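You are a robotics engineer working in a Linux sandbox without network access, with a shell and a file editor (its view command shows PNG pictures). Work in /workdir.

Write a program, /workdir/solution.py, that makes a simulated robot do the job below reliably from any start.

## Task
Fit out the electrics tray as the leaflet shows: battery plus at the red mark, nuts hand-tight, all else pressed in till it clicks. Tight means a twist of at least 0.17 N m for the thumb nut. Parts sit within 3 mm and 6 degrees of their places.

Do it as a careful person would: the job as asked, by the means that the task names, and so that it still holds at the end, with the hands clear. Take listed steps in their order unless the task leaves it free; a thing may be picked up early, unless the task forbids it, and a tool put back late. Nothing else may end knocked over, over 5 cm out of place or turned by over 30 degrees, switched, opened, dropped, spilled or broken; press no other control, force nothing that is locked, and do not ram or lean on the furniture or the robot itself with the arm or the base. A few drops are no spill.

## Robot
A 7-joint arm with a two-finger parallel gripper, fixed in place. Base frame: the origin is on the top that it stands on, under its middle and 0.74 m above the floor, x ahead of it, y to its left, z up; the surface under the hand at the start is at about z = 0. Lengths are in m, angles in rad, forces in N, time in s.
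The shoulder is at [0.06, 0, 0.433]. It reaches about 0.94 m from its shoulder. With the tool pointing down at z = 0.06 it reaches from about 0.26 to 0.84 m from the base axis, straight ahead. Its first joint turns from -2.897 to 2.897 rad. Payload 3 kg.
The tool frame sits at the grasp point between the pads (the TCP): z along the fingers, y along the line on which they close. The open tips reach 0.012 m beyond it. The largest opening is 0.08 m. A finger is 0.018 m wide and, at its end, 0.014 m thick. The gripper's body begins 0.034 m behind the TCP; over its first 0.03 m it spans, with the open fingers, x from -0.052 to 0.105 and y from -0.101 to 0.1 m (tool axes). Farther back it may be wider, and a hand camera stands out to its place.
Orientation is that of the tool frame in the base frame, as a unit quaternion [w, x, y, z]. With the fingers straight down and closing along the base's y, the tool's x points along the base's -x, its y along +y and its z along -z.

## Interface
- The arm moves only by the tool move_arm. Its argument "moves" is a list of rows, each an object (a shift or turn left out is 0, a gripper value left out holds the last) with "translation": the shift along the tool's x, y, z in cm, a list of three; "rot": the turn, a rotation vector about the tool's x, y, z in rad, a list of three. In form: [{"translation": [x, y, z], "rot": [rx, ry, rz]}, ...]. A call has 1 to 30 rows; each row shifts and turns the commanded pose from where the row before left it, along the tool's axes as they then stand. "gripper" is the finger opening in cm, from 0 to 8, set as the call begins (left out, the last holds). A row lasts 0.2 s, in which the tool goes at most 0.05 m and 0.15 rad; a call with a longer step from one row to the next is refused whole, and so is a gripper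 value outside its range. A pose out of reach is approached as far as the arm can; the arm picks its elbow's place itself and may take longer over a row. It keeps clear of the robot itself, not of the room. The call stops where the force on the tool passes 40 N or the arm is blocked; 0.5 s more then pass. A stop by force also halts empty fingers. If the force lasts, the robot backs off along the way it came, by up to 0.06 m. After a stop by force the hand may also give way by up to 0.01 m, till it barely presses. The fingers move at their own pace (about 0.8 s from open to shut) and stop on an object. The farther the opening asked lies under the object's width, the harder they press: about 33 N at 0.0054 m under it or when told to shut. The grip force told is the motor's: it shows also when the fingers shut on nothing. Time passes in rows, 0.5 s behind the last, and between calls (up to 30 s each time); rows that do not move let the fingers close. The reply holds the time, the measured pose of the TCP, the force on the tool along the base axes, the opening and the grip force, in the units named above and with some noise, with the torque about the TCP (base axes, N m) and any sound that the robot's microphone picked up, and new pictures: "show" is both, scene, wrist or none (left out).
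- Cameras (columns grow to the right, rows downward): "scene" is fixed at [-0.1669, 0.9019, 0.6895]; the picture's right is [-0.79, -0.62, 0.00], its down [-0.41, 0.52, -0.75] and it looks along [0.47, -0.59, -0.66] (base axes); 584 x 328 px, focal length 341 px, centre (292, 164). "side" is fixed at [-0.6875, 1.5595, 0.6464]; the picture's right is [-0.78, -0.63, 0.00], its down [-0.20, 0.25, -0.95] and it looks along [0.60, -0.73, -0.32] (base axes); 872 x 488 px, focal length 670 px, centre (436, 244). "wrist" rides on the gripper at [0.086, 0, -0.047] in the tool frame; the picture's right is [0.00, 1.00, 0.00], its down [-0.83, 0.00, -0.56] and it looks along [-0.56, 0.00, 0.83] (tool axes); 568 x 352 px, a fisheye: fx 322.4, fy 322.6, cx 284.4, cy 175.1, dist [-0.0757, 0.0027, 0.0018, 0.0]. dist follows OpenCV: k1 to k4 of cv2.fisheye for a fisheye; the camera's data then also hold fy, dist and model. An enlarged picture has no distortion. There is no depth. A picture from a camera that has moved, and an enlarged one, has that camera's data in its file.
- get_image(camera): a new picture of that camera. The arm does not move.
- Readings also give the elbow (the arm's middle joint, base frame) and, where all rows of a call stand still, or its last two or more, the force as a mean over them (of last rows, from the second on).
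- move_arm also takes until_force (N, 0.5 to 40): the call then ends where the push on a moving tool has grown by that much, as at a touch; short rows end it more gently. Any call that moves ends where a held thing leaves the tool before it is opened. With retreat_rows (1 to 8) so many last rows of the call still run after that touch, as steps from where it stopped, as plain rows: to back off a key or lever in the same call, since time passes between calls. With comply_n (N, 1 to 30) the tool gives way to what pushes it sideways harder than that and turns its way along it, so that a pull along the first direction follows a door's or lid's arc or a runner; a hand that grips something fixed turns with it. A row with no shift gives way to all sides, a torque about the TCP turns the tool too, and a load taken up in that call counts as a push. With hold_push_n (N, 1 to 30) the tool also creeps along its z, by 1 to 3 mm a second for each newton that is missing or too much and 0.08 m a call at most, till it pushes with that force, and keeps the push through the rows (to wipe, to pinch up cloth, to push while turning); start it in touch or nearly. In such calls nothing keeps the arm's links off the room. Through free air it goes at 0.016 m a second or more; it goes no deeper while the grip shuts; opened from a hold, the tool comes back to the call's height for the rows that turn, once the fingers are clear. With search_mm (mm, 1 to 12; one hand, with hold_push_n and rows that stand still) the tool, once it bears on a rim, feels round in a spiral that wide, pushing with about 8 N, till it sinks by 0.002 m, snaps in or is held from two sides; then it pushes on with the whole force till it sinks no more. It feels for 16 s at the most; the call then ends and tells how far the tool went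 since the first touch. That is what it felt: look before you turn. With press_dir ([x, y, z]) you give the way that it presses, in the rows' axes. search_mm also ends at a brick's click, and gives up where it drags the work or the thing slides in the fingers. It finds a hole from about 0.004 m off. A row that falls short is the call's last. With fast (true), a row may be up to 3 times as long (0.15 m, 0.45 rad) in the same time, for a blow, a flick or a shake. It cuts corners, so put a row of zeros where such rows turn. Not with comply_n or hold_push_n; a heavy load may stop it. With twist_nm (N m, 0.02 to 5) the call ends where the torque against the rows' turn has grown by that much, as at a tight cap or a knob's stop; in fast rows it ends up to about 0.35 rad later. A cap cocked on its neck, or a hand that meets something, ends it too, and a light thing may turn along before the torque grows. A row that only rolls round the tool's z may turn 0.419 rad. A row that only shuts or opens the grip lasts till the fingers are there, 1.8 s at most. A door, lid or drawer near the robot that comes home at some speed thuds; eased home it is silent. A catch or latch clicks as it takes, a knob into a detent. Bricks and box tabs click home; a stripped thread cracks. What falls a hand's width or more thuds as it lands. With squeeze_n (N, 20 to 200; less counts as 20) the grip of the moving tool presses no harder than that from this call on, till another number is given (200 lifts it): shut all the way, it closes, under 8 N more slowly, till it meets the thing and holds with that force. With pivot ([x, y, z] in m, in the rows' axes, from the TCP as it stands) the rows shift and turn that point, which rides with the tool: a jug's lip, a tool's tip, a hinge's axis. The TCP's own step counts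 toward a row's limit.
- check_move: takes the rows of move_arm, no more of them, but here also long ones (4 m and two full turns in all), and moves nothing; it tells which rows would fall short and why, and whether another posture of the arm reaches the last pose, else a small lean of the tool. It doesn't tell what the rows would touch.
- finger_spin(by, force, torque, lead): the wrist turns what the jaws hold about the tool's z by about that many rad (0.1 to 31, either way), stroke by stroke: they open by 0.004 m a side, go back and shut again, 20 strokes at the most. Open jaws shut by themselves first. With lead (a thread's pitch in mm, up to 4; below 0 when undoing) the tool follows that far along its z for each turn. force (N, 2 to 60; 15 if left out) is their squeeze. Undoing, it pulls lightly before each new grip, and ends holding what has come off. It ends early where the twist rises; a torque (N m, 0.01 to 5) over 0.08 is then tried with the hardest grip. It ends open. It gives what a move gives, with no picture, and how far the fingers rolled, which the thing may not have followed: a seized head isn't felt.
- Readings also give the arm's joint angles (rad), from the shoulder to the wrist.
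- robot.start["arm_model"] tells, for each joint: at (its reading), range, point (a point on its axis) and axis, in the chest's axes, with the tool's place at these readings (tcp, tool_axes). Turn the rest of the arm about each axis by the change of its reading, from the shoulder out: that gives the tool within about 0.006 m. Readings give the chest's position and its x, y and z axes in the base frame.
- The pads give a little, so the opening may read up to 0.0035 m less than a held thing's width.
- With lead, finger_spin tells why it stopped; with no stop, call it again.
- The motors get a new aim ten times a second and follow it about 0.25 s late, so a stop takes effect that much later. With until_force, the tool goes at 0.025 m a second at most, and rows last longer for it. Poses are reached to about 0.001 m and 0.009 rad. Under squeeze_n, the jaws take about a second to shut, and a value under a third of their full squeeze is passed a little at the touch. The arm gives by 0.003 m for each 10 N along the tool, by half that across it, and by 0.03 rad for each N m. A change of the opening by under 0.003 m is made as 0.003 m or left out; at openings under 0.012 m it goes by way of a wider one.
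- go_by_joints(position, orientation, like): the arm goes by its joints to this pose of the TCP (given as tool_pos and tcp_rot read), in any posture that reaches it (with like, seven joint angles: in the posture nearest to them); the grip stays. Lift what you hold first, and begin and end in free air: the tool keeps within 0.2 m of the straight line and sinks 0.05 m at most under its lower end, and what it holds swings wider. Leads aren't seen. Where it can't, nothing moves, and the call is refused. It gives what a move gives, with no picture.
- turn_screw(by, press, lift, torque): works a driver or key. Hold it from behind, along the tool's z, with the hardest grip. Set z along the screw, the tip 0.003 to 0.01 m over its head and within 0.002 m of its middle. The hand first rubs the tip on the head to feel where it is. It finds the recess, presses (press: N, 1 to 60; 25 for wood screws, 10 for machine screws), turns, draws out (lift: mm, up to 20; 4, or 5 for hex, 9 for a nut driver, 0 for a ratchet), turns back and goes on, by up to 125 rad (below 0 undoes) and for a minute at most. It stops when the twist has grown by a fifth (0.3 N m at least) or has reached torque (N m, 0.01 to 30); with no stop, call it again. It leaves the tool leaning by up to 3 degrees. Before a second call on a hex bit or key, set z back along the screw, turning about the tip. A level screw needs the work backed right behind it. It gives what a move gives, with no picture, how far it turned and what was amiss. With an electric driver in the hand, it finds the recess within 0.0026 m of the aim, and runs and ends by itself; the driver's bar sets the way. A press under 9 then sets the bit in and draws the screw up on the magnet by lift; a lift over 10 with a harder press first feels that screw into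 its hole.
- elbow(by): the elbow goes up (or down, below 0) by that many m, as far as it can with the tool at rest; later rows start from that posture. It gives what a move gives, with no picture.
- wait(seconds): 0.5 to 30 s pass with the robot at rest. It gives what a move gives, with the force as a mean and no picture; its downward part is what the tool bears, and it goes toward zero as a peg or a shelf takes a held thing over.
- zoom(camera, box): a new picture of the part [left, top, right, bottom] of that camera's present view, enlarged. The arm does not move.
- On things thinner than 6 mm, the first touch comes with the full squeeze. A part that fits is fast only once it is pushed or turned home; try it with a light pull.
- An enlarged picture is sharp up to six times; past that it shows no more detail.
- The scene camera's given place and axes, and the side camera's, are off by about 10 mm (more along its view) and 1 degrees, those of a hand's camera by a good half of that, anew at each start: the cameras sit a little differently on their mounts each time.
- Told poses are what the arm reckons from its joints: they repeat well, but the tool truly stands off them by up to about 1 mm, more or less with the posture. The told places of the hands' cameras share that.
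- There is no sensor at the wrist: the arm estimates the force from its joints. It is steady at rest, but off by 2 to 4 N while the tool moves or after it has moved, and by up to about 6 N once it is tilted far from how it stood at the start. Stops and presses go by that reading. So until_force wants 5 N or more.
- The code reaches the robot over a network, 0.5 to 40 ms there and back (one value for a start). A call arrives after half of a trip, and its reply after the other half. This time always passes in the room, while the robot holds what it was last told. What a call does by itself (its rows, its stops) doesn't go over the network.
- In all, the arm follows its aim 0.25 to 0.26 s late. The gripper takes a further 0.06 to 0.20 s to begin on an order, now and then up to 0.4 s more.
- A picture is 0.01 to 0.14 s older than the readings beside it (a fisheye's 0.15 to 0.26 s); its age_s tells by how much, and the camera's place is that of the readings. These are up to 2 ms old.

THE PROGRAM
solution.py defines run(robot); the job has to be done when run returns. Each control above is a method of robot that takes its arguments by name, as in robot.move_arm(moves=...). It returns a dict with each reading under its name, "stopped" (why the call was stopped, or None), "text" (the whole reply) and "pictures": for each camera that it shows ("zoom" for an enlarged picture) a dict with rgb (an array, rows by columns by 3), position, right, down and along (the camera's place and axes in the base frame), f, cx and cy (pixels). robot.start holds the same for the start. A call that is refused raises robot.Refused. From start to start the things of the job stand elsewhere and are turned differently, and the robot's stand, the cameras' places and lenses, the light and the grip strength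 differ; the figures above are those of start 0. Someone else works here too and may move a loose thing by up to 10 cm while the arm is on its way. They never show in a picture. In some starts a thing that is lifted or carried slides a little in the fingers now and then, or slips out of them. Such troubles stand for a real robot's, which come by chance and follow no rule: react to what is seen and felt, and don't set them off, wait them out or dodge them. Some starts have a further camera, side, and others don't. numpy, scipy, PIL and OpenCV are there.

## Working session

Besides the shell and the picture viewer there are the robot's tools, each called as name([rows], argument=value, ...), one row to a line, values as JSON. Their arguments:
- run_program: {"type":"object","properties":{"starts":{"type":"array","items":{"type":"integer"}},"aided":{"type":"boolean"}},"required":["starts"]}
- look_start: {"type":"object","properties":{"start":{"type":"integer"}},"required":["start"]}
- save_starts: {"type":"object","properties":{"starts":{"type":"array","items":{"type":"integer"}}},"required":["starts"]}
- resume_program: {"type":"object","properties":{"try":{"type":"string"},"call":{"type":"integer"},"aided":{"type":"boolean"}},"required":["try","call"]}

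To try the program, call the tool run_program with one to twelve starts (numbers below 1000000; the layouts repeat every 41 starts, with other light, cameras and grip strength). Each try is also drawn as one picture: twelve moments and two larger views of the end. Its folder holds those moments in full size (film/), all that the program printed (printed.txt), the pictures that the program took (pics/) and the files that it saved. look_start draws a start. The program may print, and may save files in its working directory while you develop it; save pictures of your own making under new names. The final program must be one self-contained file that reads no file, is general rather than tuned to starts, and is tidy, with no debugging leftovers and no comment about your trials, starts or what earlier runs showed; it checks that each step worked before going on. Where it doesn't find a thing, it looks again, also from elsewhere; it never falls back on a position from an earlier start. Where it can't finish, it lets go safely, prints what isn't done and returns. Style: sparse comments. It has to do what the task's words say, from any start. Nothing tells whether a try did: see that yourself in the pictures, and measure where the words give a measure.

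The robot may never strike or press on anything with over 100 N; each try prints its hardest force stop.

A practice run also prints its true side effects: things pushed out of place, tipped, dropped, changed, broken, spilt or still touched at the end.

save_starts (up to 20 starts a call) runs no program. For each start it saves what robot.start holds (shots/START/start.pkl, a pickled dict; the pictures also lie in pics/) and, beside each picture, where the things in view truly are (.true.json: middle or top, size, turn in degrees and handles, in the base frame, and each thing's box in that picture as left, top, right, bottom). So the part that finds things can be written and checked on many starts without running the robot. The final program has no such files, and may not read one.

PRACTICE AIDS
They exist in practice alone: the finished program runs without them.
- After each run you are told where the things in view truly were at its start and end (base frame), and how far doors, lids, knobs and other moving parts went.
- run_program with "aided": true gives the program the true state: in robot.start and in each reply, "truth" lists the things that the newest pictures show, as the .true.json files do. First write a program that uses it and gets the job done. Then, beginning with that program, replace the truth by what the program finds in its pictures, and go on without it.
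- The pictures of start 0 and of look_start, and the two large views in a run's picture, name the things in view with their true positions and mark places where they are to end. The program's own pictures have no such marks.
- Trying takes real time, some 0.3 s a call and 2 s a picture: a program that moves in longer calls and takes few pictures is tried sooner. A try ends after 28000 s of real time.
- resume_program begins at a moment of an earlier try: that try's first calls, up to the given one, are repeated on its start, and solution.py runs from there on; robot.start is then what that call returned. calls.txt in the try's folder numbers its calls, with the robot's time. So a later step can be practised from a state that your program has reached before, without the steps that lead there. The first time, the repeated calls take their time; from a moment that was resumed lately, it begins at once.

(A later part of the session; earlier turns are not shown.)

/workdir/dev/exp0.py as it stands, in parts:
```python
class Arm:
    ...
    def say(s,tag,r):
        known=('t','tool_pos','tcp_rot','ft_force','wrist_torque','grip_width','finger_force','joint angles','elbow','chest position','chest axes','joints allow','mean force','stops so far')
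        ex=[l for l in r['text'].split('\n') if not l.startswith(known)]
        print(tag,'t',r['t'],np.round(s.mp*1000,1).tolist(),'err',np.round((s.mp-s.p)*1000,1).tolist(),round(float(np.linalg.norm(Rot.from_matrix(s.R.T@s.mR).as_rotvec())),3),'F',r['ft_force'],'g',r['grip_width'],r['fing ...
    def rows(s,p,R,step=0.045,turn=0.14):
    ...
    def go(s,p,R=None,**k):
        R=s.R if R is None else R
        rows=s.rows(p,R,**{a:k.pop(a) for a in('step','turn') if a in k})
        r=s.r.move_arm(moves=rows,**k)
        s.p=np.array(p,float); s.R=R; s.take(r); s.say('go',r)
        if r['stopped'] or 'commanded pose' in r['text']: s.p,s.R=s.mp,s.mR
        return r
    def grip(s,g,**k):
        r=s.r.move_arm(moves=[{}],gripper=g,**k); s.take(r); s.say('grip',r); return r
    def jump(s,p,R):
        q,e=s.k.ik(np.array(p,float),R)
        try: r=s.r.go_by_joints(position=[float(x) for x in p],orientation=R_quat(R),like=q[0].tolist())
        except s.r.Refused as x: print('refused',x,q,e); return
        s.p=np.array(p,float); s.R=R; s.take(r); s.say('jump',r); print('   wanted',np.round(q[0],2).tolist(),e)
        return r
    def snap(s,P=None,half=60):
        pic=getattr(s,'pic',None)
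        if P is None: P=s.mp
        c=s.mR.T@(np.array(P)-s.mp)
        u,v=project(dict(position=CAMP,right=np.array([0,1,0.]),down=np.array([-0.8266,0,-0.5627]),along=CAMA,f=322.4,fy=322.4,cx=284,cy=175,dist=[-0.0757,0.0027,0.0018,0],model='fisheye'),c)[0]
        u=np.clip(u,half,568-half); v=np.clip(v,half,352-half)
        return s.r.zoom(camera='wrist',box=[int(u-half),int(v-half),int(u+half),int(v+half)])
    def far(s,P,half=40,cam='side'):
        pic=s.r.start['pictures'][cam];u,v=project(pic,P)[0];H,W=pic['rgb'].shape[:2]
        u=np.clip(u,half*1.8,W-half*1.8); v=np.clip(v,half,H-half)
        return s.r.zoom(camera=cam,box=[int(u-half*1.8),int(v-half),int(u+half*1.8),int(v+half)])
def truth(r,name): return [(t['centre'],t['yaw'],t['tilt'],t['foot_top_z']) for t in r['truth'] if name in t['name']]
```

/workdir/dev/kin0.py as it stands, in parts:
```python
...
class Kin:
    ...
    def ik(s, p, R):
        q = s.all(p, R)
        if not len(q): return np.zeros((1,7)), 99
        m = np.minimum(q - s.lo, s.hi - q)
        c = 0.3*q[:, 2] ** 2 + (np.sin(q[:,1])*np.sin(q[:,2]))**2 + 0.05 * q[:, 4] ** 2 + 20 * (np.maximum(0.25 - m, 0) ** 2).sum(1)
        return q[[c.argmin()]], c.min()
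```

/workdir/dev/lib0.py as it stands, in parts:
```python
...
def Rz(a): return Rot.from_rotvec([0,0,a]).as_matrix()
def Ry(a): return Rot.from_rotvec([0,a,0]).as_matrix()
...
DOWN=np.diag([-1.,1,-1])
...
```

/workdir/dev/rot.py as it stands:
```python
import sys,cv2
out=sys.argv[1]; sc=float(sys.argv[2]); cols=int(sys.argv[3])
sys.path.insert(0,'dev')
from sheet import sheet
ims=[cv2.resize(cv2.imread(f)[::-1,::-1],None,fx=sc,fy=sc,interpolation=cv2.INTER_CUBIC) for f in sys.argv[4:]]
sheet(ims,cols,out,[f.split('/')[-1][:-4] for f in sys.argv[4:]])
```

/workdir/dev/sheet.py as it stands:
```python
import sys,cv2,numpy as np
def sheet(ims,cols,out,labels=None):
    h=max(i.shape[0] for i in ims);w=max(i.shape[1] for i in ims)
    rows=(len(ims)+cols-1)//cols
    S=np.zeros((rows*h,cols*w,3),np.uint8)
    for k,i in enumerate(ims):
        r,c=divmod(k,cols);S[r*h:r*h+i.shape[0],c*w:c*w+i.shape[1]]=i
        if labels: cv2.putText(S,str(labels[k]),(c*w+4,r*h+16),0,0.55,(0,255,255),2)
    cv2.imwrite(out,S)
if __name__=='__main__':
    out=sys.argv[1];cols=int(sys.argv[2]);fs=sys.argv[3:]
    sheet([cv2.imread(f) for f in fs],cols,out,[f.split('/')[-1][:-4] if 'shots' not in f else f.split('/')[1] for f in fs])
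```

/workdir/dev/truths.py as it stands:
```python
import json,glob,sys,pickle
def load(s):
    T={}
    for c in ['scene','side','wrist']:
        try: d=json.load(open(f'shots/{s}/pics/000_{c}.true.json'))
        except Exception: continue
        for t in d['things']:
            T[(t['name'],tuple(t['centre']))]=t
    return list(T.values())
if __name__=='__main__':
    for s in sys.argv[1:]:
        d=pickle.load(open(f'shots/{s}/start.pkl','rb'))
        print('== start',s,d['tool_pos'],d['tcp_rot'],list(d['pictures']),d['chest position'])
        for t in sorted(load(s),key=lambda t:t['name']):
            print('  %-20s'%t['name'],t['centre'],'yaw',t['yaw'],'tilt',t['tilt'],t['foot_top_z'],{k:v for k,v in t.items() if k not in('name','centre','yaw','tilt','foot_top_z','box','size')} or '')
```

View /workdir/runs/013_start3/film.png

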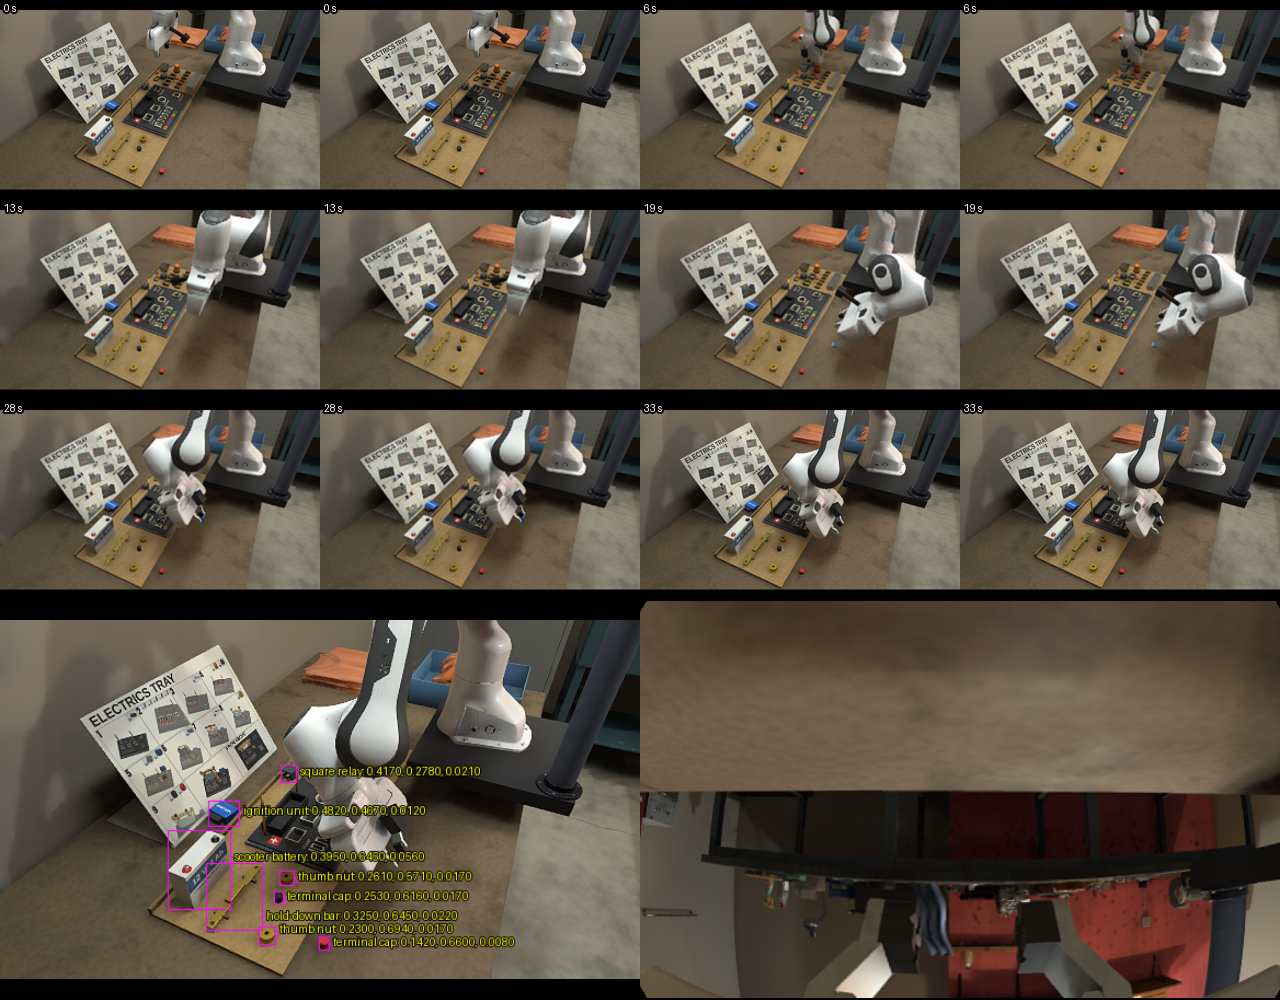

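```bash
cd /workdir; cat >> dev/exp0.py <<'EOF'
O=np.array([0.2839,0.3787,0]);RB=Rz(-np.pi/2)
def B(*p): return O+RB@np.array(p)/1000
def mk(run): pass
EOF
cat > dev/mk.sh <<'EOF'
#!/bin/bash
cd /workdir; cat dev/lib0.py dev/kin0.py dev/exp0.py - > solution.py
EOF
chmod +x dev/mk.sh
python3 - <<'EOF'
import re
s=open('/workdir/dev/exp0.py').read()
s=s.replace("print(tag,'t',r['t'],np.round(s.mp*1000,1).tolist(),'err'","s.v and print(tag,'t',r['t'],np.round(s.mp*1000,1).tolist(),'err'").replace(",'q',np.round(s.q,2).tolist(),ex or '')",",[e[:110] for e in ex] or '')").replace("; print('   wanted',np.round(q[0],2).tolist(),e)","")
open('/workdir/dev/exp0.py','w').write(s)
EOF
dev/mk.sh <<'EOF'
def run(robot):
    A=Arm(robot)
    R=Rz(np.pi/2)@DOWN  # closes along base x = board Y
    H=B(211,-10,0)
    A.v=False
    A.jump(H+[0,0,0.15],R); A.grip(3.0)
    A.go(H+[0,0,0.06]); z=A.snap(half=60); print(truth(z,'twenty'),H)
    A.go(H+[0,0,0.033],step=0.01); A.v=True; A.grip(0); A.v=False
    A.go(H+[0,0,0.10]); z=A.snap(half=50); print(truth(z,'twenty'),A.mp)
    S=B(-28,-48,0)
    A.jump(S+[0,0,0.16],R);A.go(S+[0,0,0.065]); z=A.snap(half=50); print(truth(z,'twenty'),A.mp)
    A.v=True
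    for h in [58,56,54,53,52,51,50,49,48,47,46,45,44]:
        r=A.go(S+[0,0,h/1000])
        if r['ft_force'][2]>28: break
    z=A.snap(half=50); print(truth(z,'twenty'),A.mp)
    A.grip(3); A.v=False; A.go(S+[0,0,0.1]);z=A.snap(S+[0,0,0.04],half=50); print(truth(z,'twenty'))
    # regulator
    H=B(300,115,0); R=Rz(0)@DOWN
    A.jump(H+[0,0,0.18],R); A.grip(6.0);A.go(H+[0,0,0.08]); z=A.snap(half=90); print(truth(z,'regul'),H)
    A.go(H+[0,0,0.043],step=0.01); A.v=True; A.grip(0); A.v=False
    A.go(H+[0,0,0.18]); z=A.snap(half=90); print(truth(z,'regul'),A.mp)
    S=B(95,-40,0)
    A.go(S+[0,0,0.18]);A.go(S+[0,0,0.08]); z=A.snap(half=90); print(truth(z,'regul'),A.mp)
    A.v=True
    for h in [72,68,65,63,62,61,60,59,58,57,56,55,54,53,52,51,50]:
        r=A.go(S+[0,0,h/1000])
        if r['ft_force'][2]>30: break
    z=A.snap(half=90); print(truth(z,'regul'),A.mp)
    A.grip(6); A.v=False; A.go(S+[0,0,0.12]);z=A.snap(S+[0,0,0.04],half=70); print(truth(z,'regul'))
EOF
```

```text
(no output)
```

run_program(starts=[3], aided=true)

```text
start 3: the program ran to its end; ended at 54 s after 60 calls; force stops 0; side effects: none; picture: runs/014_start3/film.png
truly, at the start (base frame, m): scooter battery middle [0.395, 0.645, 0.056], turned -90.0 degrees; hold-down bar middle [0.325, 0.645, 0.022], turned -90.0 degrees; five amp fuse middle [0.308, 0.155, 0.012], turned -11.0 degrees; ten amp fuse middle [0.307, 0.126, 0.012], turned -97.0 degrees; fifteen amp fuse middle [0.388, 0.024, 0.012], turned -83.0 degrees; ten amp fuse middle [0.426, 0.125, 0.012], turned 14.0 degrees; twenty amp fuse middle [0.275, 0.169, 0.018], turned -90.0 degrees; thirty amp fuse middle [0.332, 0.159, 0.012], turned 176.0 degrees; thumb nut middle [0.23, 0.694, 0.017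], turned 175.0 degrees; thumb nut middle [0.261, 0.571, 0.017], turned -142.0 degrees; terminal cap middle [0.142, 0.66, 0.008], turned 25.0 degrees; terminal cap middle [0.253, 0.616, 0.017], turned 60.0 degrees; square relay middle [0.417, 0.278, 0.021], turned -8.0 degrees; square relay middle [0.372, 0.157, 0.021], turned -6.0 degrees; ignition unit middle [0.482, 0.467, 0.012], turned -11.0 degrees; finned regulator middle [0.4, 0.08, 0.028], turned -90.0 degrees
truly, at the end (base frame, m): scooter battery middle [0.395, 0.645, 0.056], turned -90.0 degrees; hold-down bar middle [0.325, 0.645, 0.022], turned -90.0 degrees; five amp fuse middle [0.308, 0.155, 0.012], turned -11.0 degrees; ten amp fuse middle [0.307, 0.126, 0.012], turned -99.0 degrees; fifteen amp fuse middle [0.388, 0.024, 0.012], turned -84.0 degrees; ten amp fuse middle [0.426, 0.125, 0.012], turned 15.0 degrees; twenty amp fuse middle [0.237, 0.408, 0.034], turned -90.0 degrees; thirty amp fuse middle [0.332, 0.159, 0.012], turned 176.0 degrees; thumb nut middle [0.23, 0.694, 0.017], turned 175.0 degrees; thumb nut middle [0.261, 0.571, 0.017], turned -142.0 degrees; terminal cap middle [0.142, 0.66, 0.008], turned 25.0 degrees; terminal cap middle [0.253, 0.616, 0.017], turned 60.0 degrees; square relay middle [0.417, 0.278, 0.021], turned -8.0 degrees; square relay middle [0.372, 0.157, 0.021], turned -6.0 degrees; ignition unit middle [0.482, 0.467, 0.012], turned -11.0 degrees; finned regulator middle [0.245, 0.285, 0.044], turned -90.0 degrees
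36.9, 406.5, 49.1] err [1.0, -0.2, 4.1] 0.004 F [-1.6, 1.0, 11.2] g 0.018 32.7 
go t 21.4 [237.0, 406.5, 49.0] err [1.1, -0.2, 5.0] 0.004 F [-1.8, 0.4, 14.0] g 0.018 33.0 
[([0.237, 0.408, 0.034], -90.0, 1, [0.024, 0.044])] [0.237  0.4065 0.049 ]
grip t 23.6 [236.7, 407.2, 49.1] err [0.8, 0.5, 5.1] 0.005 F [-0.8, 1.6, -0.1] g 0.03 0.1 
[([0.237, 0.408, 0.034], -90.0, 2, [0.025, 0.044])]
[([0.4, 0.08, 0.028], -90.0, 0, [0.009, 0.047])] [0.3989 0.0787 0.    ]
grip t 33.6 [399.0, 79.0, 43.4] err [0.1, 0.3, 0.4] 0.002 F [0.0, 1.6, 1.5] g 0.0415 32.8 
[([0.399, 0.079, 0.164], -90.0, 0, [0.145, 0.183])] [0.3981 0.0786 0.1797]
[([0.245, 0.284, 0.065], -90.0, 0, [0.046, 0.084])] [0.2441 0.284  0.0803]
go t 38.7 [244.8, 283.3, 71.7] err [0.9, -0.4, -0.3] 0.002 F [-0.8, 1.3, 2.4] g 0.0415 32.9 
go t 39.4 [244.3, 284.1, 67.8] err [0.4, 0.4, -0.2] 0.003 F [0.1, 4.0, -0.1] g 0.0415 33.3 
go t 40.1 [244.1, 284.4, 65.3] err [0.2, 0.7, 0.3] 0.002 F [-0.6, 2.5, 0.5] g 0.0415 33.3 
go t 40.8 [244.2, 284.5, 62.7] err [0.3, 0.8, -0.3] 0.002 F [-1.4, 3.0, 0.3] g 0.0415 33.3 
go t 41.5 [244.1, 284.3, 61.2] err [0.2, 0.6, -0.8] 0.002 F [-1.0, 2.1, -0.1] g 0.0415 32.8 
go t 42.2 [244.0, 284.2, 61.0] err [0.1, 0.5, 0.0] 0.002 F [0.6, 2.7, 0.6] g 0.0415 32.8 
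go t 43.0 [244.2, 284.3, 60.4] err [0.3, 0.6, 0.4] 0.002 F [0.2, 0.4, 7.8] g 0.0415 32.9 
go t 44.4 [244.2, 284.5, 59.3] err [0.3, 0.8, 0.3] 0.002 F [-0.1, 1.7, 4.5] g 0.0415 32.8 ['heard: snap']
go t 45.1 [244.2, 284.4, 59.3] err [0.3, 0.7, 1.3] 0.002 F [-1.9, 2.8, 6.8] g 0.0415 32.7 
go t 45.9 [244.2, 284.4, 59.3] err [0.3, 0.7, 2.3] 0.002 F [-2.4, 2.4, 9.9] g 0.0415 33.0 
go t 46.6 [244.2, 284.4, 59.3] err [0.3, 0.7, 3.3] 0.002 F [-2.6, 1.7, 13.0] g 0.0415 33.2 
go t 47.3 [244.2, 284.4, 59.3] err [0.3, 0.7, 4.3] 0.002 F [-2.9, 1.2, 15.9] g 0.0415 32.9 
go t 48.0 [244.2, 284.4, 59.3] err [0.3, 0.7, 5.3] 0.002 F [-3.1, 0.7, 18.6] g 0.0415 32.7 
go t 48.7 [244.2, 284.4, 59.3] err [0.3, 0.7, 6.3] 0.002 F [-3.4, 0.0, 21.5] g 0.0415 33.5 
go t 49.5 [244.3, 284.5, 59.3] err [0.4, 0.8, 7.3] 0.002 F [-4.0, -0.7, 24.6] g 0.0415 32.9 
go t 50.2 [244.3, 284.5, 59.3] err [0.4, 0.8, 8.3] 0.003 F [-4.2, -1.2, 27.6] g 0.0415 32.9 
go t 50.9 [244.3, 284.5, 59.2] err [0.4, 0.8, 9.2] 0.003 F [-2.4, -0.8, 30.2] g 0.0415 33.1 
[([0.245, 0.285, 0.044], -90.0, 0, [0.025, 0.063])] [0.2443 0.2845 0.0592]
grip t 53.2 [244.4, 284.5, 60.4] err [0.5, 0.8, 10.4] 0.003 F [-1.2, 2.5, -1.1] g 0.0595 0.0 
[([0.245, 0.285, 0.044], -90.0, 0, [0.025, 0.063])]
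```

```bash
cd /workdir; head -17 runs/014_start3/printed.txt; python3 dev/rot.py viz/a.png 0.55 4 runs/014_start3/pics/*zoom.png
```

```text
[([0.275, 0.169, 0.018], -90.0, 0, [0.009, 0.028])] [0.2739 0.1677 0.    ]
grip t 8.7 [274.4, 167.9, 33.5] err [0.5, 0.2, 0.5] 0.0 F [2.1, 2.1, 2.0] g 0.018 33.1 
[([0.274, 0.17, 0.086], -90.0, 1, [0.076, 0.095])] [0.2737 0.1684 0.1005]
refused it found no way there; nothing moved [[ 1.17216902  0.28726037 -0.00802178  2.57129046  0.00813757  0.28305944
  -0.41413414]] 2.778108182764542e-05
[([0.237, 0.408, 0.05], -90.0, 1, [0.04, 0.059])] [0.2369 0.4061 0.0647]
go t 12.8 [236.7, 406.4, 58.4] err [0.8, -0.3, 0.4] 0.002 F [-3.0, 1.7, 1.7] g 0.018 33.3 
go t 13.6 [236.9, 406.3, 57.8] err [1.0, -0.4, 1.8] 0.002 F [-4.0, 2.1, 4.7] g 0.018 32.9 
go t 14.3 [237.0, 406.4, 55.2] err [1.1, -0.3, 1.2] 0.002 F [-1.7, 2.4, 4.5] g 0.018 33.0 
go t 15.0 [237.0, 406.4, 55.0] err [1.1, -0.3, 2.0] 0.002 F [-1.7, 2.2, 5.7] g 0.018 33.1 
go t 15.7 [237.1, 406.5, 54.5] err [1.2, -0.2, 2.5] 0.002 F [-1.7, 1.6, 7.7] g 0.018 33.0 
go t 16.4 [237.1, 406.5, 54.3] err [1.2, -0.2, 3.3] 0.002 F [-1.8, 1.4, 8.6] g 0.018 33.1 
go t 17.1 [237.1, 406.6, 53.8] err [1.2, -0.1, 3.8] 0.002 F [-1.7, 1.5, 9.8] g 0.018 32.8 
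go t 17.9 [237.1, 406.6, 53.6] err [1.2, -0.1, 4.6] 0.002 F [-1.8, 1.3, 10.6] g 0.018 33.4 
go t 18.6 [237.0, 406.4, 50.9] err [1.1, -0.3, 2.9] 0.002 F [-1.3, 1.5, 5.9] g 0.018 33.3 
go t 19.3 [237.0, 406.7, 49.5] err [1.1, 0.0, 2.5] 0.002 F [-1.7, 1.7, 7.0] g 0.018 33.3 ['heard: snap']
go t 20.0 [237.0, 406.7, 49.1] err [1.1, 0.0, 3.1] 0.002 F [-1.4, 1.7, 8.2] g 0.018 32.9 
```

View /workdir/viz/a.png

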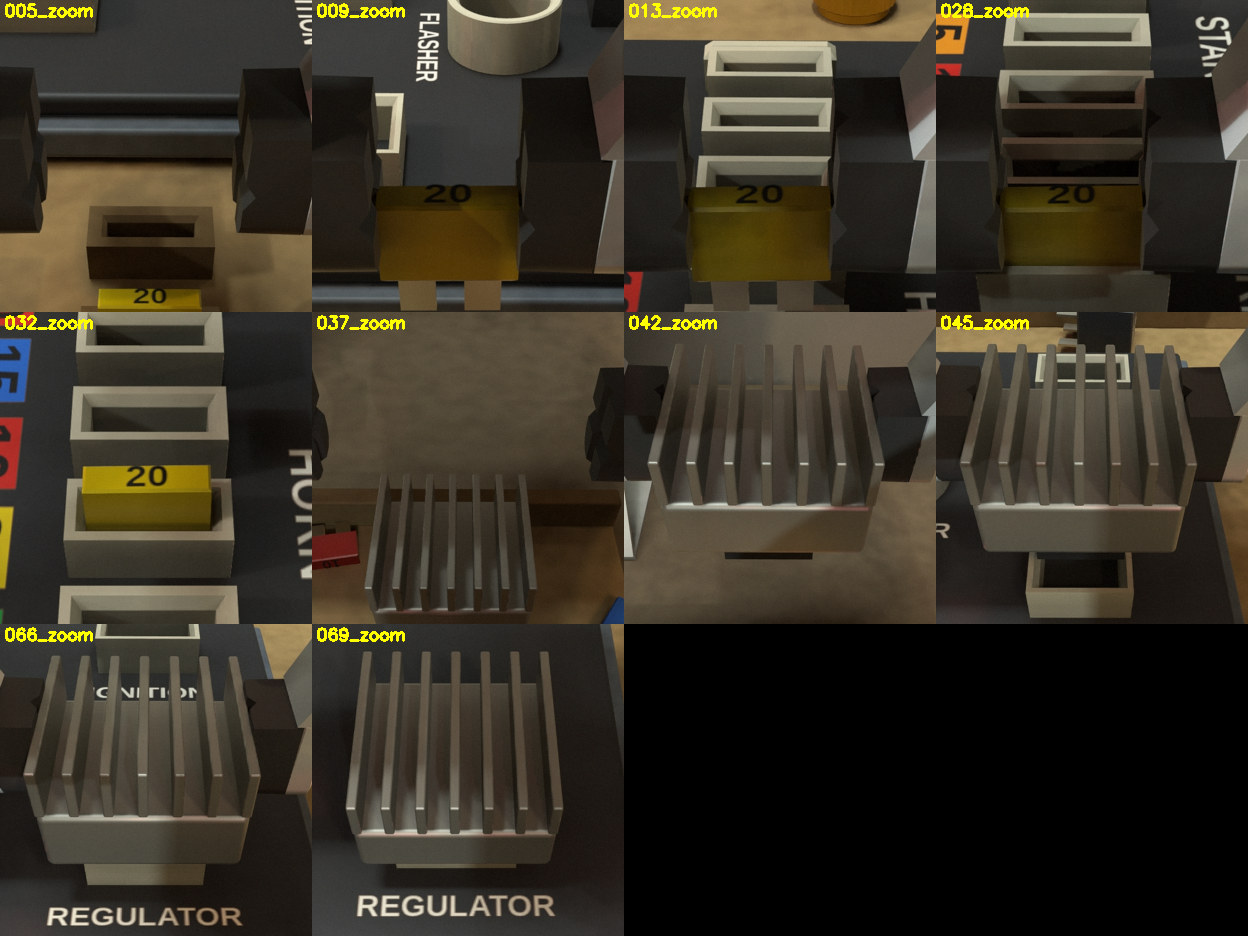

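```bash
cd /workdir
python3 - <<'EOF'
import sys,pickle,numpy as np
sys.path.insert(0,'dev')
from truths import load
for s in range(41):
    for t in load(s):
        if 'amp' in t['name'] and t['tilt'] not in (90,) and not (t['tilt']==0 and t['foot_top_z'][0]==0.009): print(s,t['name'][:6],t['tilt'],t['foot_top_z'],end=' | ')
print()
from kin0 import *
from lib0 import *
k=Kin({})
P={'A':(.285,.28,-90),'B':(.235,.38,-90),'C':(.47,.068,-135),'D':(.285,.38,-90),'E':(.285,.18,-90),'F':(.40,-.004,-135),'G':(.38,-.235,180),'H':(.38,-.285,180)}
for n,(x,y,a) in P.items():
    RB=Rz(np.radians(a)); out=[]
    for X,yaw,t in [(-108,0,-40),(-8,np.pi,-40),(-108,np.pi,50),(-8,0,50)]:
        p=np.array([x,y,0])+RB@[X/1000,-0.048,0.045]
        q,c=k.ik(p,RB@Rz(yaw)@Ry(np.radians(t))@DOWN); out.append('%.2f %s'%(c,np.round(q[0],1).tolist()))
    print(n,*out)
EOF
dev/mk.sh <<'EOF'
import time
def run(robot):
    t0=time.time()
    A=Arm(robot); A.v=False
    S=np.array([0.08,0.5,0])
    th=np.radians(50)
    R=Rz(np.pi)@Ry(th)@DOWN
    corner=R@[-0.009,0,0.012]
    P=S+[-0.0045,0,0.0003]-corner
    A.jump(P+[0,0,0.12],R); A.go(P+[0,0,0.02]);A.v=True;A.go(P,step=0.005); A.grip(0); A.snap(half=50);A.v=False
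    rel=R.T@(S+[0.0005,0,0.0025]-A.mp)
    r=A.go(P+[0,0,0.15]);  print(truth(A.snap(half=50),'fifteen'),A.mp)
    R=RB@Ry(th-np.pi/2)@DOWN
    T=B(-108,-48,0)-R@rel
    A.jump(T+[0,0,0.2],R);A.go(T+[0,0,0.052]);z=A.snap(half=50); print(truth(z,'fifteen'),A.mp,B(-108,-48,0))
    A.v=True
    for h in [46,43,41,40,39,38,37,36,35]:
        r=A.go(T+[0,0,h/1000])
        if r['ft_force'][2]>7: break
    z=A.snap(half=50); print(truth(z,'fifteen'),A.mp)
    A.far(B(-108,-48,40),25)
    A.go(A.mp+[0,0,0.0005]);A.grip(2.6); A.go(A.p+[0,0,0.1]);A.v=False
    R=RB@DOWN
    A.jump(B(-108,-48,160),R);A.go(B(-108,-48,75));z=A.snap(B(-108,-48,40),half=40); print(truth(z,'fifteen'),A.mp)
    A.grip(0);A.v=True
    for h in [62,60,59,58,57,56,55,54,53]:
        r=A.go(B(-108,-48,h))
    A.go(B(-108,-48,75));z=A.snap(B(-108,-48,40),half=40); print(truth(z,'fifteen'),A.mp,time.time()-t0)
EOF
```

```text
0 fiftee 180 [0.0, 0.019] | 6 ten am 0 [0.01, 0.029] | 10 fiftee 92 [0.0, 0.017] | 11 thirty 71 [-0.002, 0.014] | 13 fiftee 125 [0.0, 0.02] | 15 ten am 125 [0.0, 0.015] | 15 ten am 112 [0.0, 0.023] | 18 ten am 114 [0.0, 0.012] | 21 twenty 116 [0.0, 0.019] | 22 twenty 124 [0.0, 0.015] | 24 thirty 80 [-0.001, 0.014] | 25 ten am 122 [0.0, 0.024] | 32 twenty 122 [0.0, 0.014] | 36 fiftee 125 [0.0, 0.015] | 37 ten am 1 [0.01, 0.029] | 40 five a 0 [0.01, 0.029] | 40 ten am 0 [0.011, 0.029] | Traceback (most recent call last):
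  File "<stdin>", line 8, in <module>
  File "/workdir/dev/kin0.py", line 7, in <module>
    class Kin:
    ...<27 lines>...
            return q[[c.argmin()]], c.min()
  File "/workdir/dev/kin0.py", line 8, in Kin
    S = np.array([0.06, 0, 0.433]); UP = np.array([0.0825, 0, 0.316]); FORE = np.array([-0.0825, 0, 0.384]); HAND = np.array([-0.088, 0, 0.207])
        ^^
NameError: name 'np' is not defined
```

resume_program(try="013_start3", call=14, aided=true)

```text
start 3: the program crashed; ended at 34 s after 16 calls; force stops 0; side effects: el tray is still touched; el fuse is still touched; picture: runs/015_start3/film.png
truly, at the start (base frame, m): scooter battery middle [0.395, 0.645, 0.056], turned -90.0 degrees; hold-down bar middle [0.325, 0.645, 0.022], turned -90.0 degrees; five amp fuse middle [0.308, 0.155, 0.012], turned -11.0 degrees; ten amp fuse middle [0.307, 0.126, 0.012], turned -97.0 degrees; fifteen amp fuse middle [0.388, 0.024, 0.012], turned -83.0 degrees; ten amp fuse middle [0.426, 0.125, 0.012], turned 14.0 degrees; twenty amp fuse middle [0.275, 0.169, 0.018], turned -90.0 degrees; thirty amp fuse middle [0.332, 0.159, 0.012], turned 176.0 degrees; thumb nut middle [0.23, 0.694, 0.017], turned 175.0 degrees; thumb nut middle [0.261, 0.571, 0.017], turned -142.0 degrees; terminal cap middle [0.142, 0.66, 0.008], turned 25.0 degrees; terminal cap middle [0.253, 0.616, 0.017], turned 60.0 degrees; square relay middle [0.417, 0.278, 0.021], turned -8.0 degrees; square relay middle [0.372, 0.157, 0.021], turned -6.0 degrees; ignition unit middle [0.482, 0.467, 0.012], turned -11.0 degrees; finned regulator middle [0.4, 0.08, 0.028], turned -90.0 degrees
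truly, at the end (base frame, m): scooter battery middle [0.395, 0.645, 0.056], turned -90.0 degrees; hold-down bar middle [0.325, 0.645, 0.022], turned -90.0 degrees; five amp fuse middle [0.308, 0.155, 0.012], turned -10.0 degrees; ten amp fuse middle [0.307, 0.126, 0.012], turned -103.0 degrees; fifteen amp fuse middle [0.235, 0.487, 0.04], turned 90.0 degrees; ten amp fuse middle [0.426, 0.125, 0.012], turned 18.0 degrees; twenty amp fuse middle [0.275, 0.169, 0.018], turned -90.0 degrees; thumb nut middle [0.23, 0.694, 0.017], turned 175.0 degrees; thumb nut middle [0.261, 0.571, 0.017], turned -142.0 degrees; terminal cap middle [0.142, 0.66, 0.008], turned 25.0 degrees; terminal cap middle [0.253, 0.616, 0.017], turned 60.0 degrees; square relay middle [0.417, 0.278, 0.021], turned -8.0 degrees; square relay middle [0.372, 0.157, 0.021], turned -6.0 degrees; ignition unit middle [0.482, 0.467, 0.012], turned -11.0 degrees; finned regulator middle [0.4, 0.08, 0.028], turned -90.0 degrees; round flasher middle [0.335, 0.06, 0.03], turned -90.0 degrees
go t 22.1 [72.2, 500.1, 14.8] err [0.1, 0.1, -0.1] 0.002 F [-1.3, 2.1, -1.3] g 0.0349 0.1 
grip t 23.0 [72.2, 500.1, 14.8] err [0.1, 0.1, -0.1] 0.002 F [-1.6, 1.7, -1.1] g 0.0178 33.1 
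[([0.081, 0.5, 0.152], 63.0, 90, [0.15, 0.155])] [0.0719 0.4994 0.1643]
[([0.236, 0.488, 0.052], 90.0, 1, [0.042, 0.061])] [0.2362 0.5002 0.0611] [0.2359 0.4867 0.    ]
go t 31.4 [235.9, 498.9, 54.8] err [0.1, -0.1, 0.5] 0.004 F [1.0, 0.2, -0.3] g 0.0178 33.1 
go t 32.2 [235.8, 499.1, 51.6] err [0.0, 0.1, 0.3] 0.004 F [0.9, 0.1, 0.7] g 0.0178 32.9 
go t 32.9 [235.7, 499.3, 49.7] err [-0.1, 0.3, 0.4] 0.004 F [0.2, 0.9, 1.2] g 0.0178 33.1 
go t 33.6 [235.7, 499.1, 48.8] err [-0.1, 0.1, 0.5] 0.004 F [0.8, 0.6, 1.9] g 0.0178 33.6 
go t 34.3 [235.7, 499.1, 48.8] err [-0.1, 0.1, 1.5] 0.005 F [0.1, -1.8, 7.1] g 0.0178 32.5 
[([0.235, 0.487, 0.04], 90.0, 1, [0.03, 0.049])] [0.2357 0.4991 0.0488]
Traceback (most recent call last):
  File "solution.py", line 149, in run
    A.far(B(-108,-48,40),25)
    ~~~~~^^^^^^^^^^^^^^^^^^^
  File "solution.py", line 122, in far
    pic=s.r.start['pictures'][cam];u,v=project(pic,P)[0];H,W=pic['rgb'].shape[:2]
        ~~~~~~~~~~~~~~~~~~~~~^^^^^
KeyError: 'side'
```

```bash
cd /workdir; tail -3 runs/015_start3/calls.txt
python3 - <<'EOF'
import sys,pickle,numpy as np
exec(open('dev/lib0.py').read());exec(open('dev/kin0.py').read())
k=Kin({})
P={'A':(.285,.28,-90),'B':(.235,.38,-90),'C':(.47,.068,-135),'D':(.285,.38,-90),'E':(.285,.18,-90),'F':(.40,-.004,-135),'G':(.38,-.235,180),'H':(.38,-.285,180)}
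for n,(x,y,a) in P.items():
    RB=Rz(np.radians(a)); out=[]
    for X,yaw,t in [(-108,0,-40),(-8,np.pi,-40),(-108,np.pi,50),(-8,0,50)]:
        p=np.array([x,y,0])+RB@[X/1000,-0.048,0.045]
        q,c=k.ik(p,RB@Rz(yaw)@Ry(np.radians(t))@DOWN); out.append('%.2f %s'%(c,np.round(q[0],1).tolist()))
    print(n,*out)
EOF
dev/mk.sh <<'EOF'
import time
def run(robot):
    t0=time.time()
    A=Arm(robot)
    A.go(A.mp+[0,0,0.0002]);A.grip(2.6); A.snap(half=50); A.go(A.p+[0,0,0.1]);A.v=False
    R=RB@DOWN
    A.jump(B(-108,-48,160),R);A.go(B(-108,-48,75));z=A.snap(B(-108,-48,40),half=40); print(truth(z,'fifteen'),A.mp)
    A.grip(0);A.v=True
    for h in [62,60,59,58,57,56,55,54,53]:
        r=A.go(B(-108,-48,h))
    A.go(B(-108,-48,75));z=A.snap(B(-108,-48,40),half=40); print(truth(z,'fifteen'),A.mp,time.time()-t0)
EOF
```

```text
28 33.6 s move_arm
29 34.3 s move_arm
30 34.4 s zoom
A 0.00 [1.3, 0.8, -0.0, 2.0, -0.2, 1.0, -3.3] 0.32 [0.9, 0.6, -0.0, 2.7, 2.5, 0.8, -3.2] 0.00 [1.2, 0.9, 0.0, 1.9, -0.3, 1.2, -0.1] 0.30 [0.7, 0.6, 0.0, 2.7, 2.4, 1.0, -0.2]
B 0.00 [1.4, 0.9, -0.0, 1.7, -0.1, 1.2, -3.3] 0.69 [1.6, 0.6, -0.3, 2.5, 2.7, 0.7, -2.9] 0.00 [1.4, 1.1, 0.0, 1.5, -0.2, 1.5, -0.1] 0.65 [0.9, 0.7, 0.2, 2.5, 2.7, 0.9, -0.2]
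C 0.00 [0.5, 0.9, -0.0, 1.8, -0.2, 1.1, -3.3] 0.32 [0.2, 0.6, -0.0, 2.5, 2.5, 0.7, -3.1] 0.00 [0.5, 1.0, -0.0, 1.6, -0.2, 1.4, -0.2] 0.31 [0.1, 0.7, 0.0, 2.6, 2.5, 0.9, -0.1]
D 0.00 [1.3, 1.0, -0.0, 1.6, -0.2, 1.2, -3.3] 0.34 [1.1, 0.6, -0.0, 2.4, 2.6, 0.6, -3.1] 0.00 [1.3, 1.1, -0.0, 1.4, -0.2, 1.5, -0.2] 0.34 [1.0, 0.7, -0.0, 2.5, 2.6, 0.9, -0.0]
E 0.01 [1.2, 0.7, -0.0, 2.3, -0.4, 0.8, -3.2] 0.27 [0.6, 0.6, -0.0, 2.8, 2.3, 0.8, -3.4] 0.01 [1.2, 0.7, -0.0, 2.2, -0.3, 1.0, -0.1] 0.23 [0.4, 0.7, 0.0, 2.8, 2.1, 1.0, -0.3]
F 0.01 [0.4, 0.7, -0.0, 2.1, -0.3, 0.9, -3.3] 0.28 [-0.1, 0.6, 0.0, 2.7, 2.4, 0.8, -3.3] 0.01 [0.4, 0.8, -0.0, 2.0, -0.3, 1.2, -0.1] 0.26 [-0.2, 0.6, 0.0, 2.7, 2.3, 1.0, -0.2]
G 0.00 [-0.3, 0.9, 0.0, 1.9, -0.2, 1.1, -3.3] 0.32 [-0.6, 0.6, -0.0, 2.6, 2.5, 0.7, -3.1] 0.00 [-0.3, 1.0, -0.0, 1.7, -0.2, 1.3, -0.2] 0.31 [-0.8, 0.6, 0.0, 2.6, 2.5, 0.9, -0.1]
H 0.00 [-0.4, 0.9, -0.0, 1.8, -0.3, 1.1, -3.4] 0.28 [-0.7, 0.6, 0.0, 2.5, 2.4, 0.7, -3.1] 0.00 [-0.4, 1.0, -0.0, 1.6, -0.3, 1.4, -0.2] 0.28 [-0.8, 0.7, 0.0, 2.5, 2.3, 0.9, -0.0]
```

resume_program(try="015_start3", call=30, aided=true)

```text
start 3: the program ran to its end; ended at 49 s after 19 calls; force stops 0; side effects: none; picture: runs/016_start3/film.png
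truly, at the start (base frame, m): scooter battery middle [0.395, 0.645, 0.056], turned -90.0 degrees; hold-down bar middle [0.325, 0.645, 0.022], turned -90.0 degrees; five amp fuse middle [0.308, 0.155, 0.012], turned -11.0 degrees; ten amp fuse middle [0.307, 0.126, 0.012], turned -97.0 degrees; fifteen amp fuse middle [0.388, 0.024, 0.012], turned -83.0 degrees; ten amp fuse middle [0.426, 0.125, 0.012], turned 14.0 degrees; twenty amp fuse middle [0.275, 0.169, 0.018], turned -90.0 degrees; thirty amp fuse middle [0.332, 0.159, 0.012], turned 176.0 degrees; thumb nut middle [0.23, 0.694, 0.017], turned 175.0 degrees; thumb nut middle [0.261, 0.571, 0.017], turned -142.0 degrees; terminal cap middle [0.142, 0.66, 0.008], turned 25.0 degrees; terminal cap middle [0.253, 0.616, 0.017], turned 60.0 degrees; square relay middle [0.417, 0.278, 0.021], turned -8.0 degrees; square relay middle [0.372, 0.157, 0.021], turned -6.0 degrees; ignition unit middle [0.482, 0.467, 0.012], turned -11.0 degrees; finned regulator middle [0.4, 0.08, 0.028], turned -90.0 degrees
truly, at the end (base frame, m): scooter battery middle [0.395, 0.645, 0.056], turned -90.0 degrees; hold-down bar middle [0.325, 0.645, 0.022], turned -90.0 degrees; five amp fuse middle [0.308, 0.155, 0.012], turned -11.0 degrees; ten amp fuse middle [0.307, 0.126, 0.012], turned -97.0 degrees; fifteen amp fuse middle [0.237, 0.489, 0.034], turned 90.0 degrees; ten amp fuse middle [0.426, 0.125, 0.012], turned 14.0 degrees; twenty amp fuse middle [0.275, 0.169, 0.018], turned -90.0 degrees; thumb nut middle [0.23, 0.694, 0.017], turned 175.0 degrees; thumb nut middle [0.261, 0.571, 0.017], turned -142.0 degrees; terminal cap middle [0.142, 0.66, 0.008], turned 25.0 degrees; terminal cap middle [0.253, 0.616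, 0.017], turned 60.0 degrees; square relay middle [0.417, 0.278, 0.021], turned -8.0 degrees; square relay middle [0.372, 0.157, 0.021], turned -6.0 degrees; ignition unit middle [0.482, 0.467, 0.012], turned -11.0 degrees; finned regulator middle [0.4, 0.08, 0.028], turned -90.0 degrees; round flasher middle [0.335, 0.06, 0.03], turned -90.0 degrees
go t 35.1 [235.7, 499.3, 49.0] err [0.0, 0.0, -0.2] 0.0 F [0.2, -1.7, 7.1] g 0.0178 33.2 
grip t 36.9 [235.6, 499.3, 49.0] err [-0.1, 0.0, -0.2] 0.003 F [1.0, 1.5, 0.6] g 0.0258 0.1 
go t 38.2 [235.8, 498.9, 147.7] err [0.1, -0.4, -1.5] 0.006 F [0.1, 1.3, 1.4] g 0.0258 0.1 
[([0.237, 0.489, 0.034], 90.0, 4, [0.025, 0.044])] [0.2358 0.4864 0.0748]
go t 42.9 [236.0, 486.6, 62.0] err [0.1, -0.1, 0.0] 0.003 F [0.2, 1.9, -0.4] g 0.0 26.0 
go t 43.6 [236.0, 486.5, 59.9] err [0.1, -0.2, -0.1] 0.0 F [0.6, 2.6, 1.4] g 0.0 25.3 
go t 44.4 [236.0, 486.7, 59.1] err [0.1, 0.0, 0.1] 0.0 F [0.6, 1.7, 0.3] g 0.0 25.8 
go t 45.1 [236.0, 486.6, 57.8] err [0.1, -0.1, -0.2] 0.0 F [-0.6, 1.2, -0.2] g 0.0 25.6 
go t 45.8 [235.9, 486.7, 56.9] err [0.0, 0.0, -0.1] 0.0 F [0.6, 1.2, -0.9] g 0.0 26.3 
go t 46.5 [235.9, 486.8, 56.1] err [0.0, 0.1, 0.1] 0.0 F [1.3, 1.2, -0.1] g 0.0 25.0 
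go t 47.2 [235.9, 486.8, 56.0] err [0.0, 0.1, 1.0] 0.003 F [0.9, 0.4, 2.2] g 0.0 25.6 
go t 47.9 [236.0, 486.9, 56.0] err [0.1, 0.2, 2.0] 0.0 F [0.4, -0.4, 4.9] g 0.0 25.9 
go t 48.6 [236.0, 486.9, 55.9] err [0.1, 0.2, 2.9] 0.0 F [-0.1, -1.3, 7.3] g 0.0 25.7 
go t 49.4 [235.6, 485.7, 74.8] err [-0.3, -1.0, -0.2] 0.0 F [0.5, 1.0, -0.3] g 0.0 25.3 
[([0.237, 0.489, 0.034], 90.0, 5, [0.025, 0.044])] [0.2356 0.4857 0.0748] 19.293291568756104
```

```bash
cd /workdir; tail -1 runs/016_start3/calls.txt; dev/mk.sh <<'EOF'
import time
def T(r,name,i=0):
    t=[t for t in r['truth'] if name in t['name']][i]
    return np.array(t['centre'])-[0.0011,0.0013,0]
def run(robot):
    t0=time.time()
    A=Arm(robot); A.v=False
    R=RB@DOWN
    A.grip(2.8);A.go(B(-108,-48,49.5),step=0.01);A.grip(0);A.go(B(-108,-48,75));A.go(B(-68,-48,75));z=A.snap(half=50); print(truth(z,'fifteen'),A.mp)
    A.v=True;A.go(B(-68,-48,55),step=0.005);A.grip(2.8);A.v=False;A.go(B(-68,-48,75));z=A.snap(B(-68,-48,40),half=40); print(truth(z,'fifteen'),A.mp)
    A.grip(0);A.v=True
    A.go(B(-68,-48,61))
    for h in [58,57,56,55,54,53,52]:
        r=A.go(B(-68,-48,h))
    A.v=False
    A.go(B(-68,-48,75));z=A.snap(B(-68,-48,40),half=40); print(truth(z,'fifteen'),A.mp,time.time()-t0)
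    A.go(B(-68,-48,200));A.grip(6)
    H=np.array([0.394,0.6437,0])
    A.go(H+[0,0,0.2]);A.go(H+[0,0,0.085],step=0.02);A.v=True;A.grip(0);A.go(H+[0,0,0.23]);A.v=False;z=A.snap(half=170);print(truth(z,'batt'),A.mp)
    A.go(B(-45,58.5,230));A.go(B(-45,58.5,135));z=A.snap(half=170);print(truth(z,'batt'),A.mp);A.v=True
    for h in [125,120,110,105,103,102,101,100,99,98,97]:
        r=A.go(B(-45,58.5,h),step=0.004)
        if r['ft_force'][2]>25: break
    A.grip(6);A.v=False;A.go(B(-45,58.5,200));z=A.snap(B(-45,58.5,100),half=170);print(truth(z,'batt'),A.mp)
    H=np.array([0.324,0.6437,0])
    A.grip(3);A.go(H+[0,0,0.2]);A.go(H+[0,0,0.08]);A.snap(H,half=170);A.go(H+[0,0,0.030],step=0.01);A.v=True;A.grip(0);A.v=False;A.go(H+[0,0,0.2]);z=A.snap(half=170);print(truth(z,'bar'),A.mp)
    A.go(B(-45,67,200));A.go(B(-45,67,152));z=A.snap(half=170);print(truth(z,'bar'),A.mp);A.v=True
    for h in [146,143,140,135,130,126,124,123,122,121]:
        r=A.go(B(-45,67,h),step=0.004)
        if r['ft_force'][2]>15: break
    A.grip(3);A.v=False;A.go(B(-45,67,200));z=A.snap(B(-45,58.5,100),half=170);print(truth(z,'bar'),A.mp,time.time()-t0)
EOF
```

```text
49 49.4 s zoom
```

resume_program(try="016_start3", call=49, aided=true)

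```text
start 3: the program ran to its end; ended at 111 s after 69 calls; force stops 0; side effects: none; picture: runs/017_start3/film.png
truly, at the start (base frame, m): scooter battery middle [0.395, 0.645, 0.056], turned -90.0 degrees; hold-down bar middle [0.325, 0.645, 0.022], turned -90.0 degrees; five amp fuse middle [0.308, 0.155, 0.012], turned -11.0 degrees; ten amp fuse middle [0.307, 0.126, 0.012], turned -97.0 degrees; fifteen amp fuse middle [0.388, 0.024, 0.012], turned -83.0 degrees; ten amp fuse middle [0.426, 0.125, 0.012], turned 14.0 degrees; twenty amp fuse middle [0.275, 0.169, 0.018], turned -90.0 degrees; thirty amp fuse middle [0.332, 0.159, 0.012], turned 176.0 degrees; thumb nut middle [0.23, 0.694, 0.017], turned 175.0 degrees; thumb nut middle [0.261, 0.571, 0.017], turned -142.0 degrees; terminal cap middle [0.142, 0.66, 0.008], turned 25.0 degrees; terminal cap middle [0.253, 0.616, 0.017], turned 60.0 degrees; square relay middle [0.417, 0.278, 0.021], turned -8.0 degrees; square relay middle [0.372, 0.157, 0.021], turned -6.0 degrees; ignition unit middle [0.482, 0.467, 0.012], turned -11.0 degrees; finned regulator middle [0.4, 0.08, 0.028], turned -90.0 degrees
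truly, at the end (base frame, m): scooter battery middle [0.343, 0.425, 0.072], turned -90.0 degrees; hold-down bar middle [0.352, 0.425, 0.116], turned -90.0 degrees; five amp fuse middle [0.308, 0.155, 0.012], turned -14.0 degrees; ten amp fuse middle [0.307, 0.126, 0.012], turned -99.0 degrees; fifteen amp fuse middle [0.238, 0.457, 0.037], turned 90.0 degrees; ten amp fuse middle [0.426, 0.125, 0.012], turned 13.0 degrees; twenty amp fuse middle [0.275, 0.169, 0.018], turned -90.0 degrees; thirty amp fuse middle [0.332, 0.159, 0.012], turned 178.0 degrees; thumb nut middle [0.23, 0.694, 0.017], turned 175.0 degrees; thumb nut middle [0.261, 0.571, 0.017], turned -142.0 degrees; terminal cap middle [0.142, 0.66, 0.008], turned 25.0 degrees; terminal cap middle [0.253, 0.616, 0.017], turned 60.0 degrees; square relay middle [0.417, 0.278, 0.021], turned -8.0 degrees; square relay middle [0.372, 0.157, 0.021], turned -6.0 degrees; ignition unit middle [0.482, 0.467, 0.012], turned -11.0 degrees; finned regulator middle [0.4, 0.08, 0.028], turned -90.0 degrees
0.5] 0.003 F [0.7, -0.5, -1.6] g 0.0379 33.4 
go t 81.0 [342.5, 424.6, 120.3] err [0.1, 0.9, 0.3] 0.003 F [-1.3, 0.9, -3.5] g 0.0379 32.9 
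go t 82.1 [342.7, 424.1, 110.1] err [0.3, 0.4, 0.1] 0.001 F [-0.8, 1.1, -4.5] g 0.0379 33.2 
go t 83.1 [343.8, 424.0, 105.4] err [1.4, 0.3, 0.4] 0.003 F [-0.8, 1.5, -3.6] g 0.0379 33.2 
go t 83.8 [343.8, 424.0, 102.8] err [1.4, 0.3, -0.2] 0.0 F [-0.7, 1.0, -2.5] g 0.0379 32.6 
go t 84.5 [343.8, 424.1, 102.5] err [1.4, 0.4, 0.5] 0.003 F [-0.9, 1.0, -2.2] g 0.0379 32.8 
go t 85.2 [343.7, 423.9, 101.8] err [1.3, 0.2, 0.8] 0.003 F [-0.3, 0.6, -2.1] g 0.0379 32.6 
go t 85.9 [343.5, 424.4, 101.4] err [1.1, 0.7, 1.4] 0.003 F [0.6, 0.3, -2.0] g 0.0379 33.0 
go t 86.7 [343.5, 424.5, 101.1] err [1.1, 0.8, 2.1] 0.003 F [0.0, 0.0, 1.4] g 0.0379 32.8 
go t 87.4 [343.5, 424.5, 101.1] err [1.1, 0.8, 3.1] 0.003 F [-1.0, -1.4, 4.3] g 0.0379 33.1 
go t 88.1 [343.6, 424.5, 101.1] err [1.2, 0.8, 4.1] 0.003 F [-1.3, -1.7, 6.7] g 0.0379 33.0 
grip t 89.4 [343.5, 424.3, 101.2] err [1.1, 0.6, 4.2] 0.003 F [0.1, -0.1, 0.2] g 0.0598 0.1 
[([0.343, 0.425, 0.072], -90.0, 0, [0.025, 0.119])] [0.3426 0.4239 0.2003]
grip t 96.9 [325.1, 644.4, 30.6] err [1.1, 0.7, 0.6] 0.004 F [0.7, 0.5, 0.4] g 0.0137 32.9 
[([0.324, 0.645, 0.192], -90.0, 0, [0.185, 0.198])] [0.3247 0.6441 0.1999]
[([0.352, 0.425, 0.143], -90.0, 0, [0.137, 0.149])] [0.3516 0.4243 0.1517]
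go t 102.0 [351.9, 424.2, 146.2] err [1.0, 0.5, 0.2] 0.005 F [0.3, 2.3, -0.5] g 0.0137 33.0 
go t 102.7 [352.0, 424.2, 143.3] err [1.1, 0.5, 0.3] 0.004 F [0.3, 1.8, 0.9] g 0.0137 33.1 
go t 103.4 [351.9, 424.2, 140.5] err [1.0, 0.5, 0.5] 0.004 F [1.2, 1.8, 0.2] g 0.0137 33.0 
go t 104.3 [352.0, 424.6, 135.7] err [1.1, 0.9, 0.7] 0.005 F [-0.1, 1.0, 0.2] g 0.0137 33.1 
go t 105.2 [351.9, 424.6, 130.0] err [1.0, 0.9, 0.0] 0.004 F [-0.6, 0.5, -0.8] g 0.0137 33.5 
go t 106.1 [351.9, 424.3, 126.5] err [1.0, 0.6, 0.5] 0.005 F [-1.5, 1.7, -0.6] g 0.0137 33.1 
go t 106.9 [352.1, 424.3, 124.4] err [1.2, 0.6, 0.4] 0.004 F [-0.6, 0.9, -0.3] g 0.0137 32.7 
go t 107.6 [352.2, 424.4, 124.4] err [1.3, 0.7, 1.4] 0.005 F [-0.9, 0.3, 3.1] g 0.0137 33.0 
go t 108.3 [352.2, 424.5, 124.4] err [1.3, 0.8, 2.4] 0.005 F [-1.6, -1.0, 6.3] g 0.0137 33.0 
go t 109.0 [352.2, 424.5, 124.4] err [1.3, 0.8, 3.4] 0.005 F [-0.2, -0.1, 7.7] g 0.0137 32.7 
grip t 110.3 [352.1, 424.4, 124.3] err [1.2, 0.7, 3.3] 0.004 F [-0.1, 1.2, 1.2] g 0.0297 0.0 
[([0.352, 0.425, 0.116], -90.0, 0, [0.11, 0.122])] [0.3509 0.424  0.2005] 77.3850793838501
```

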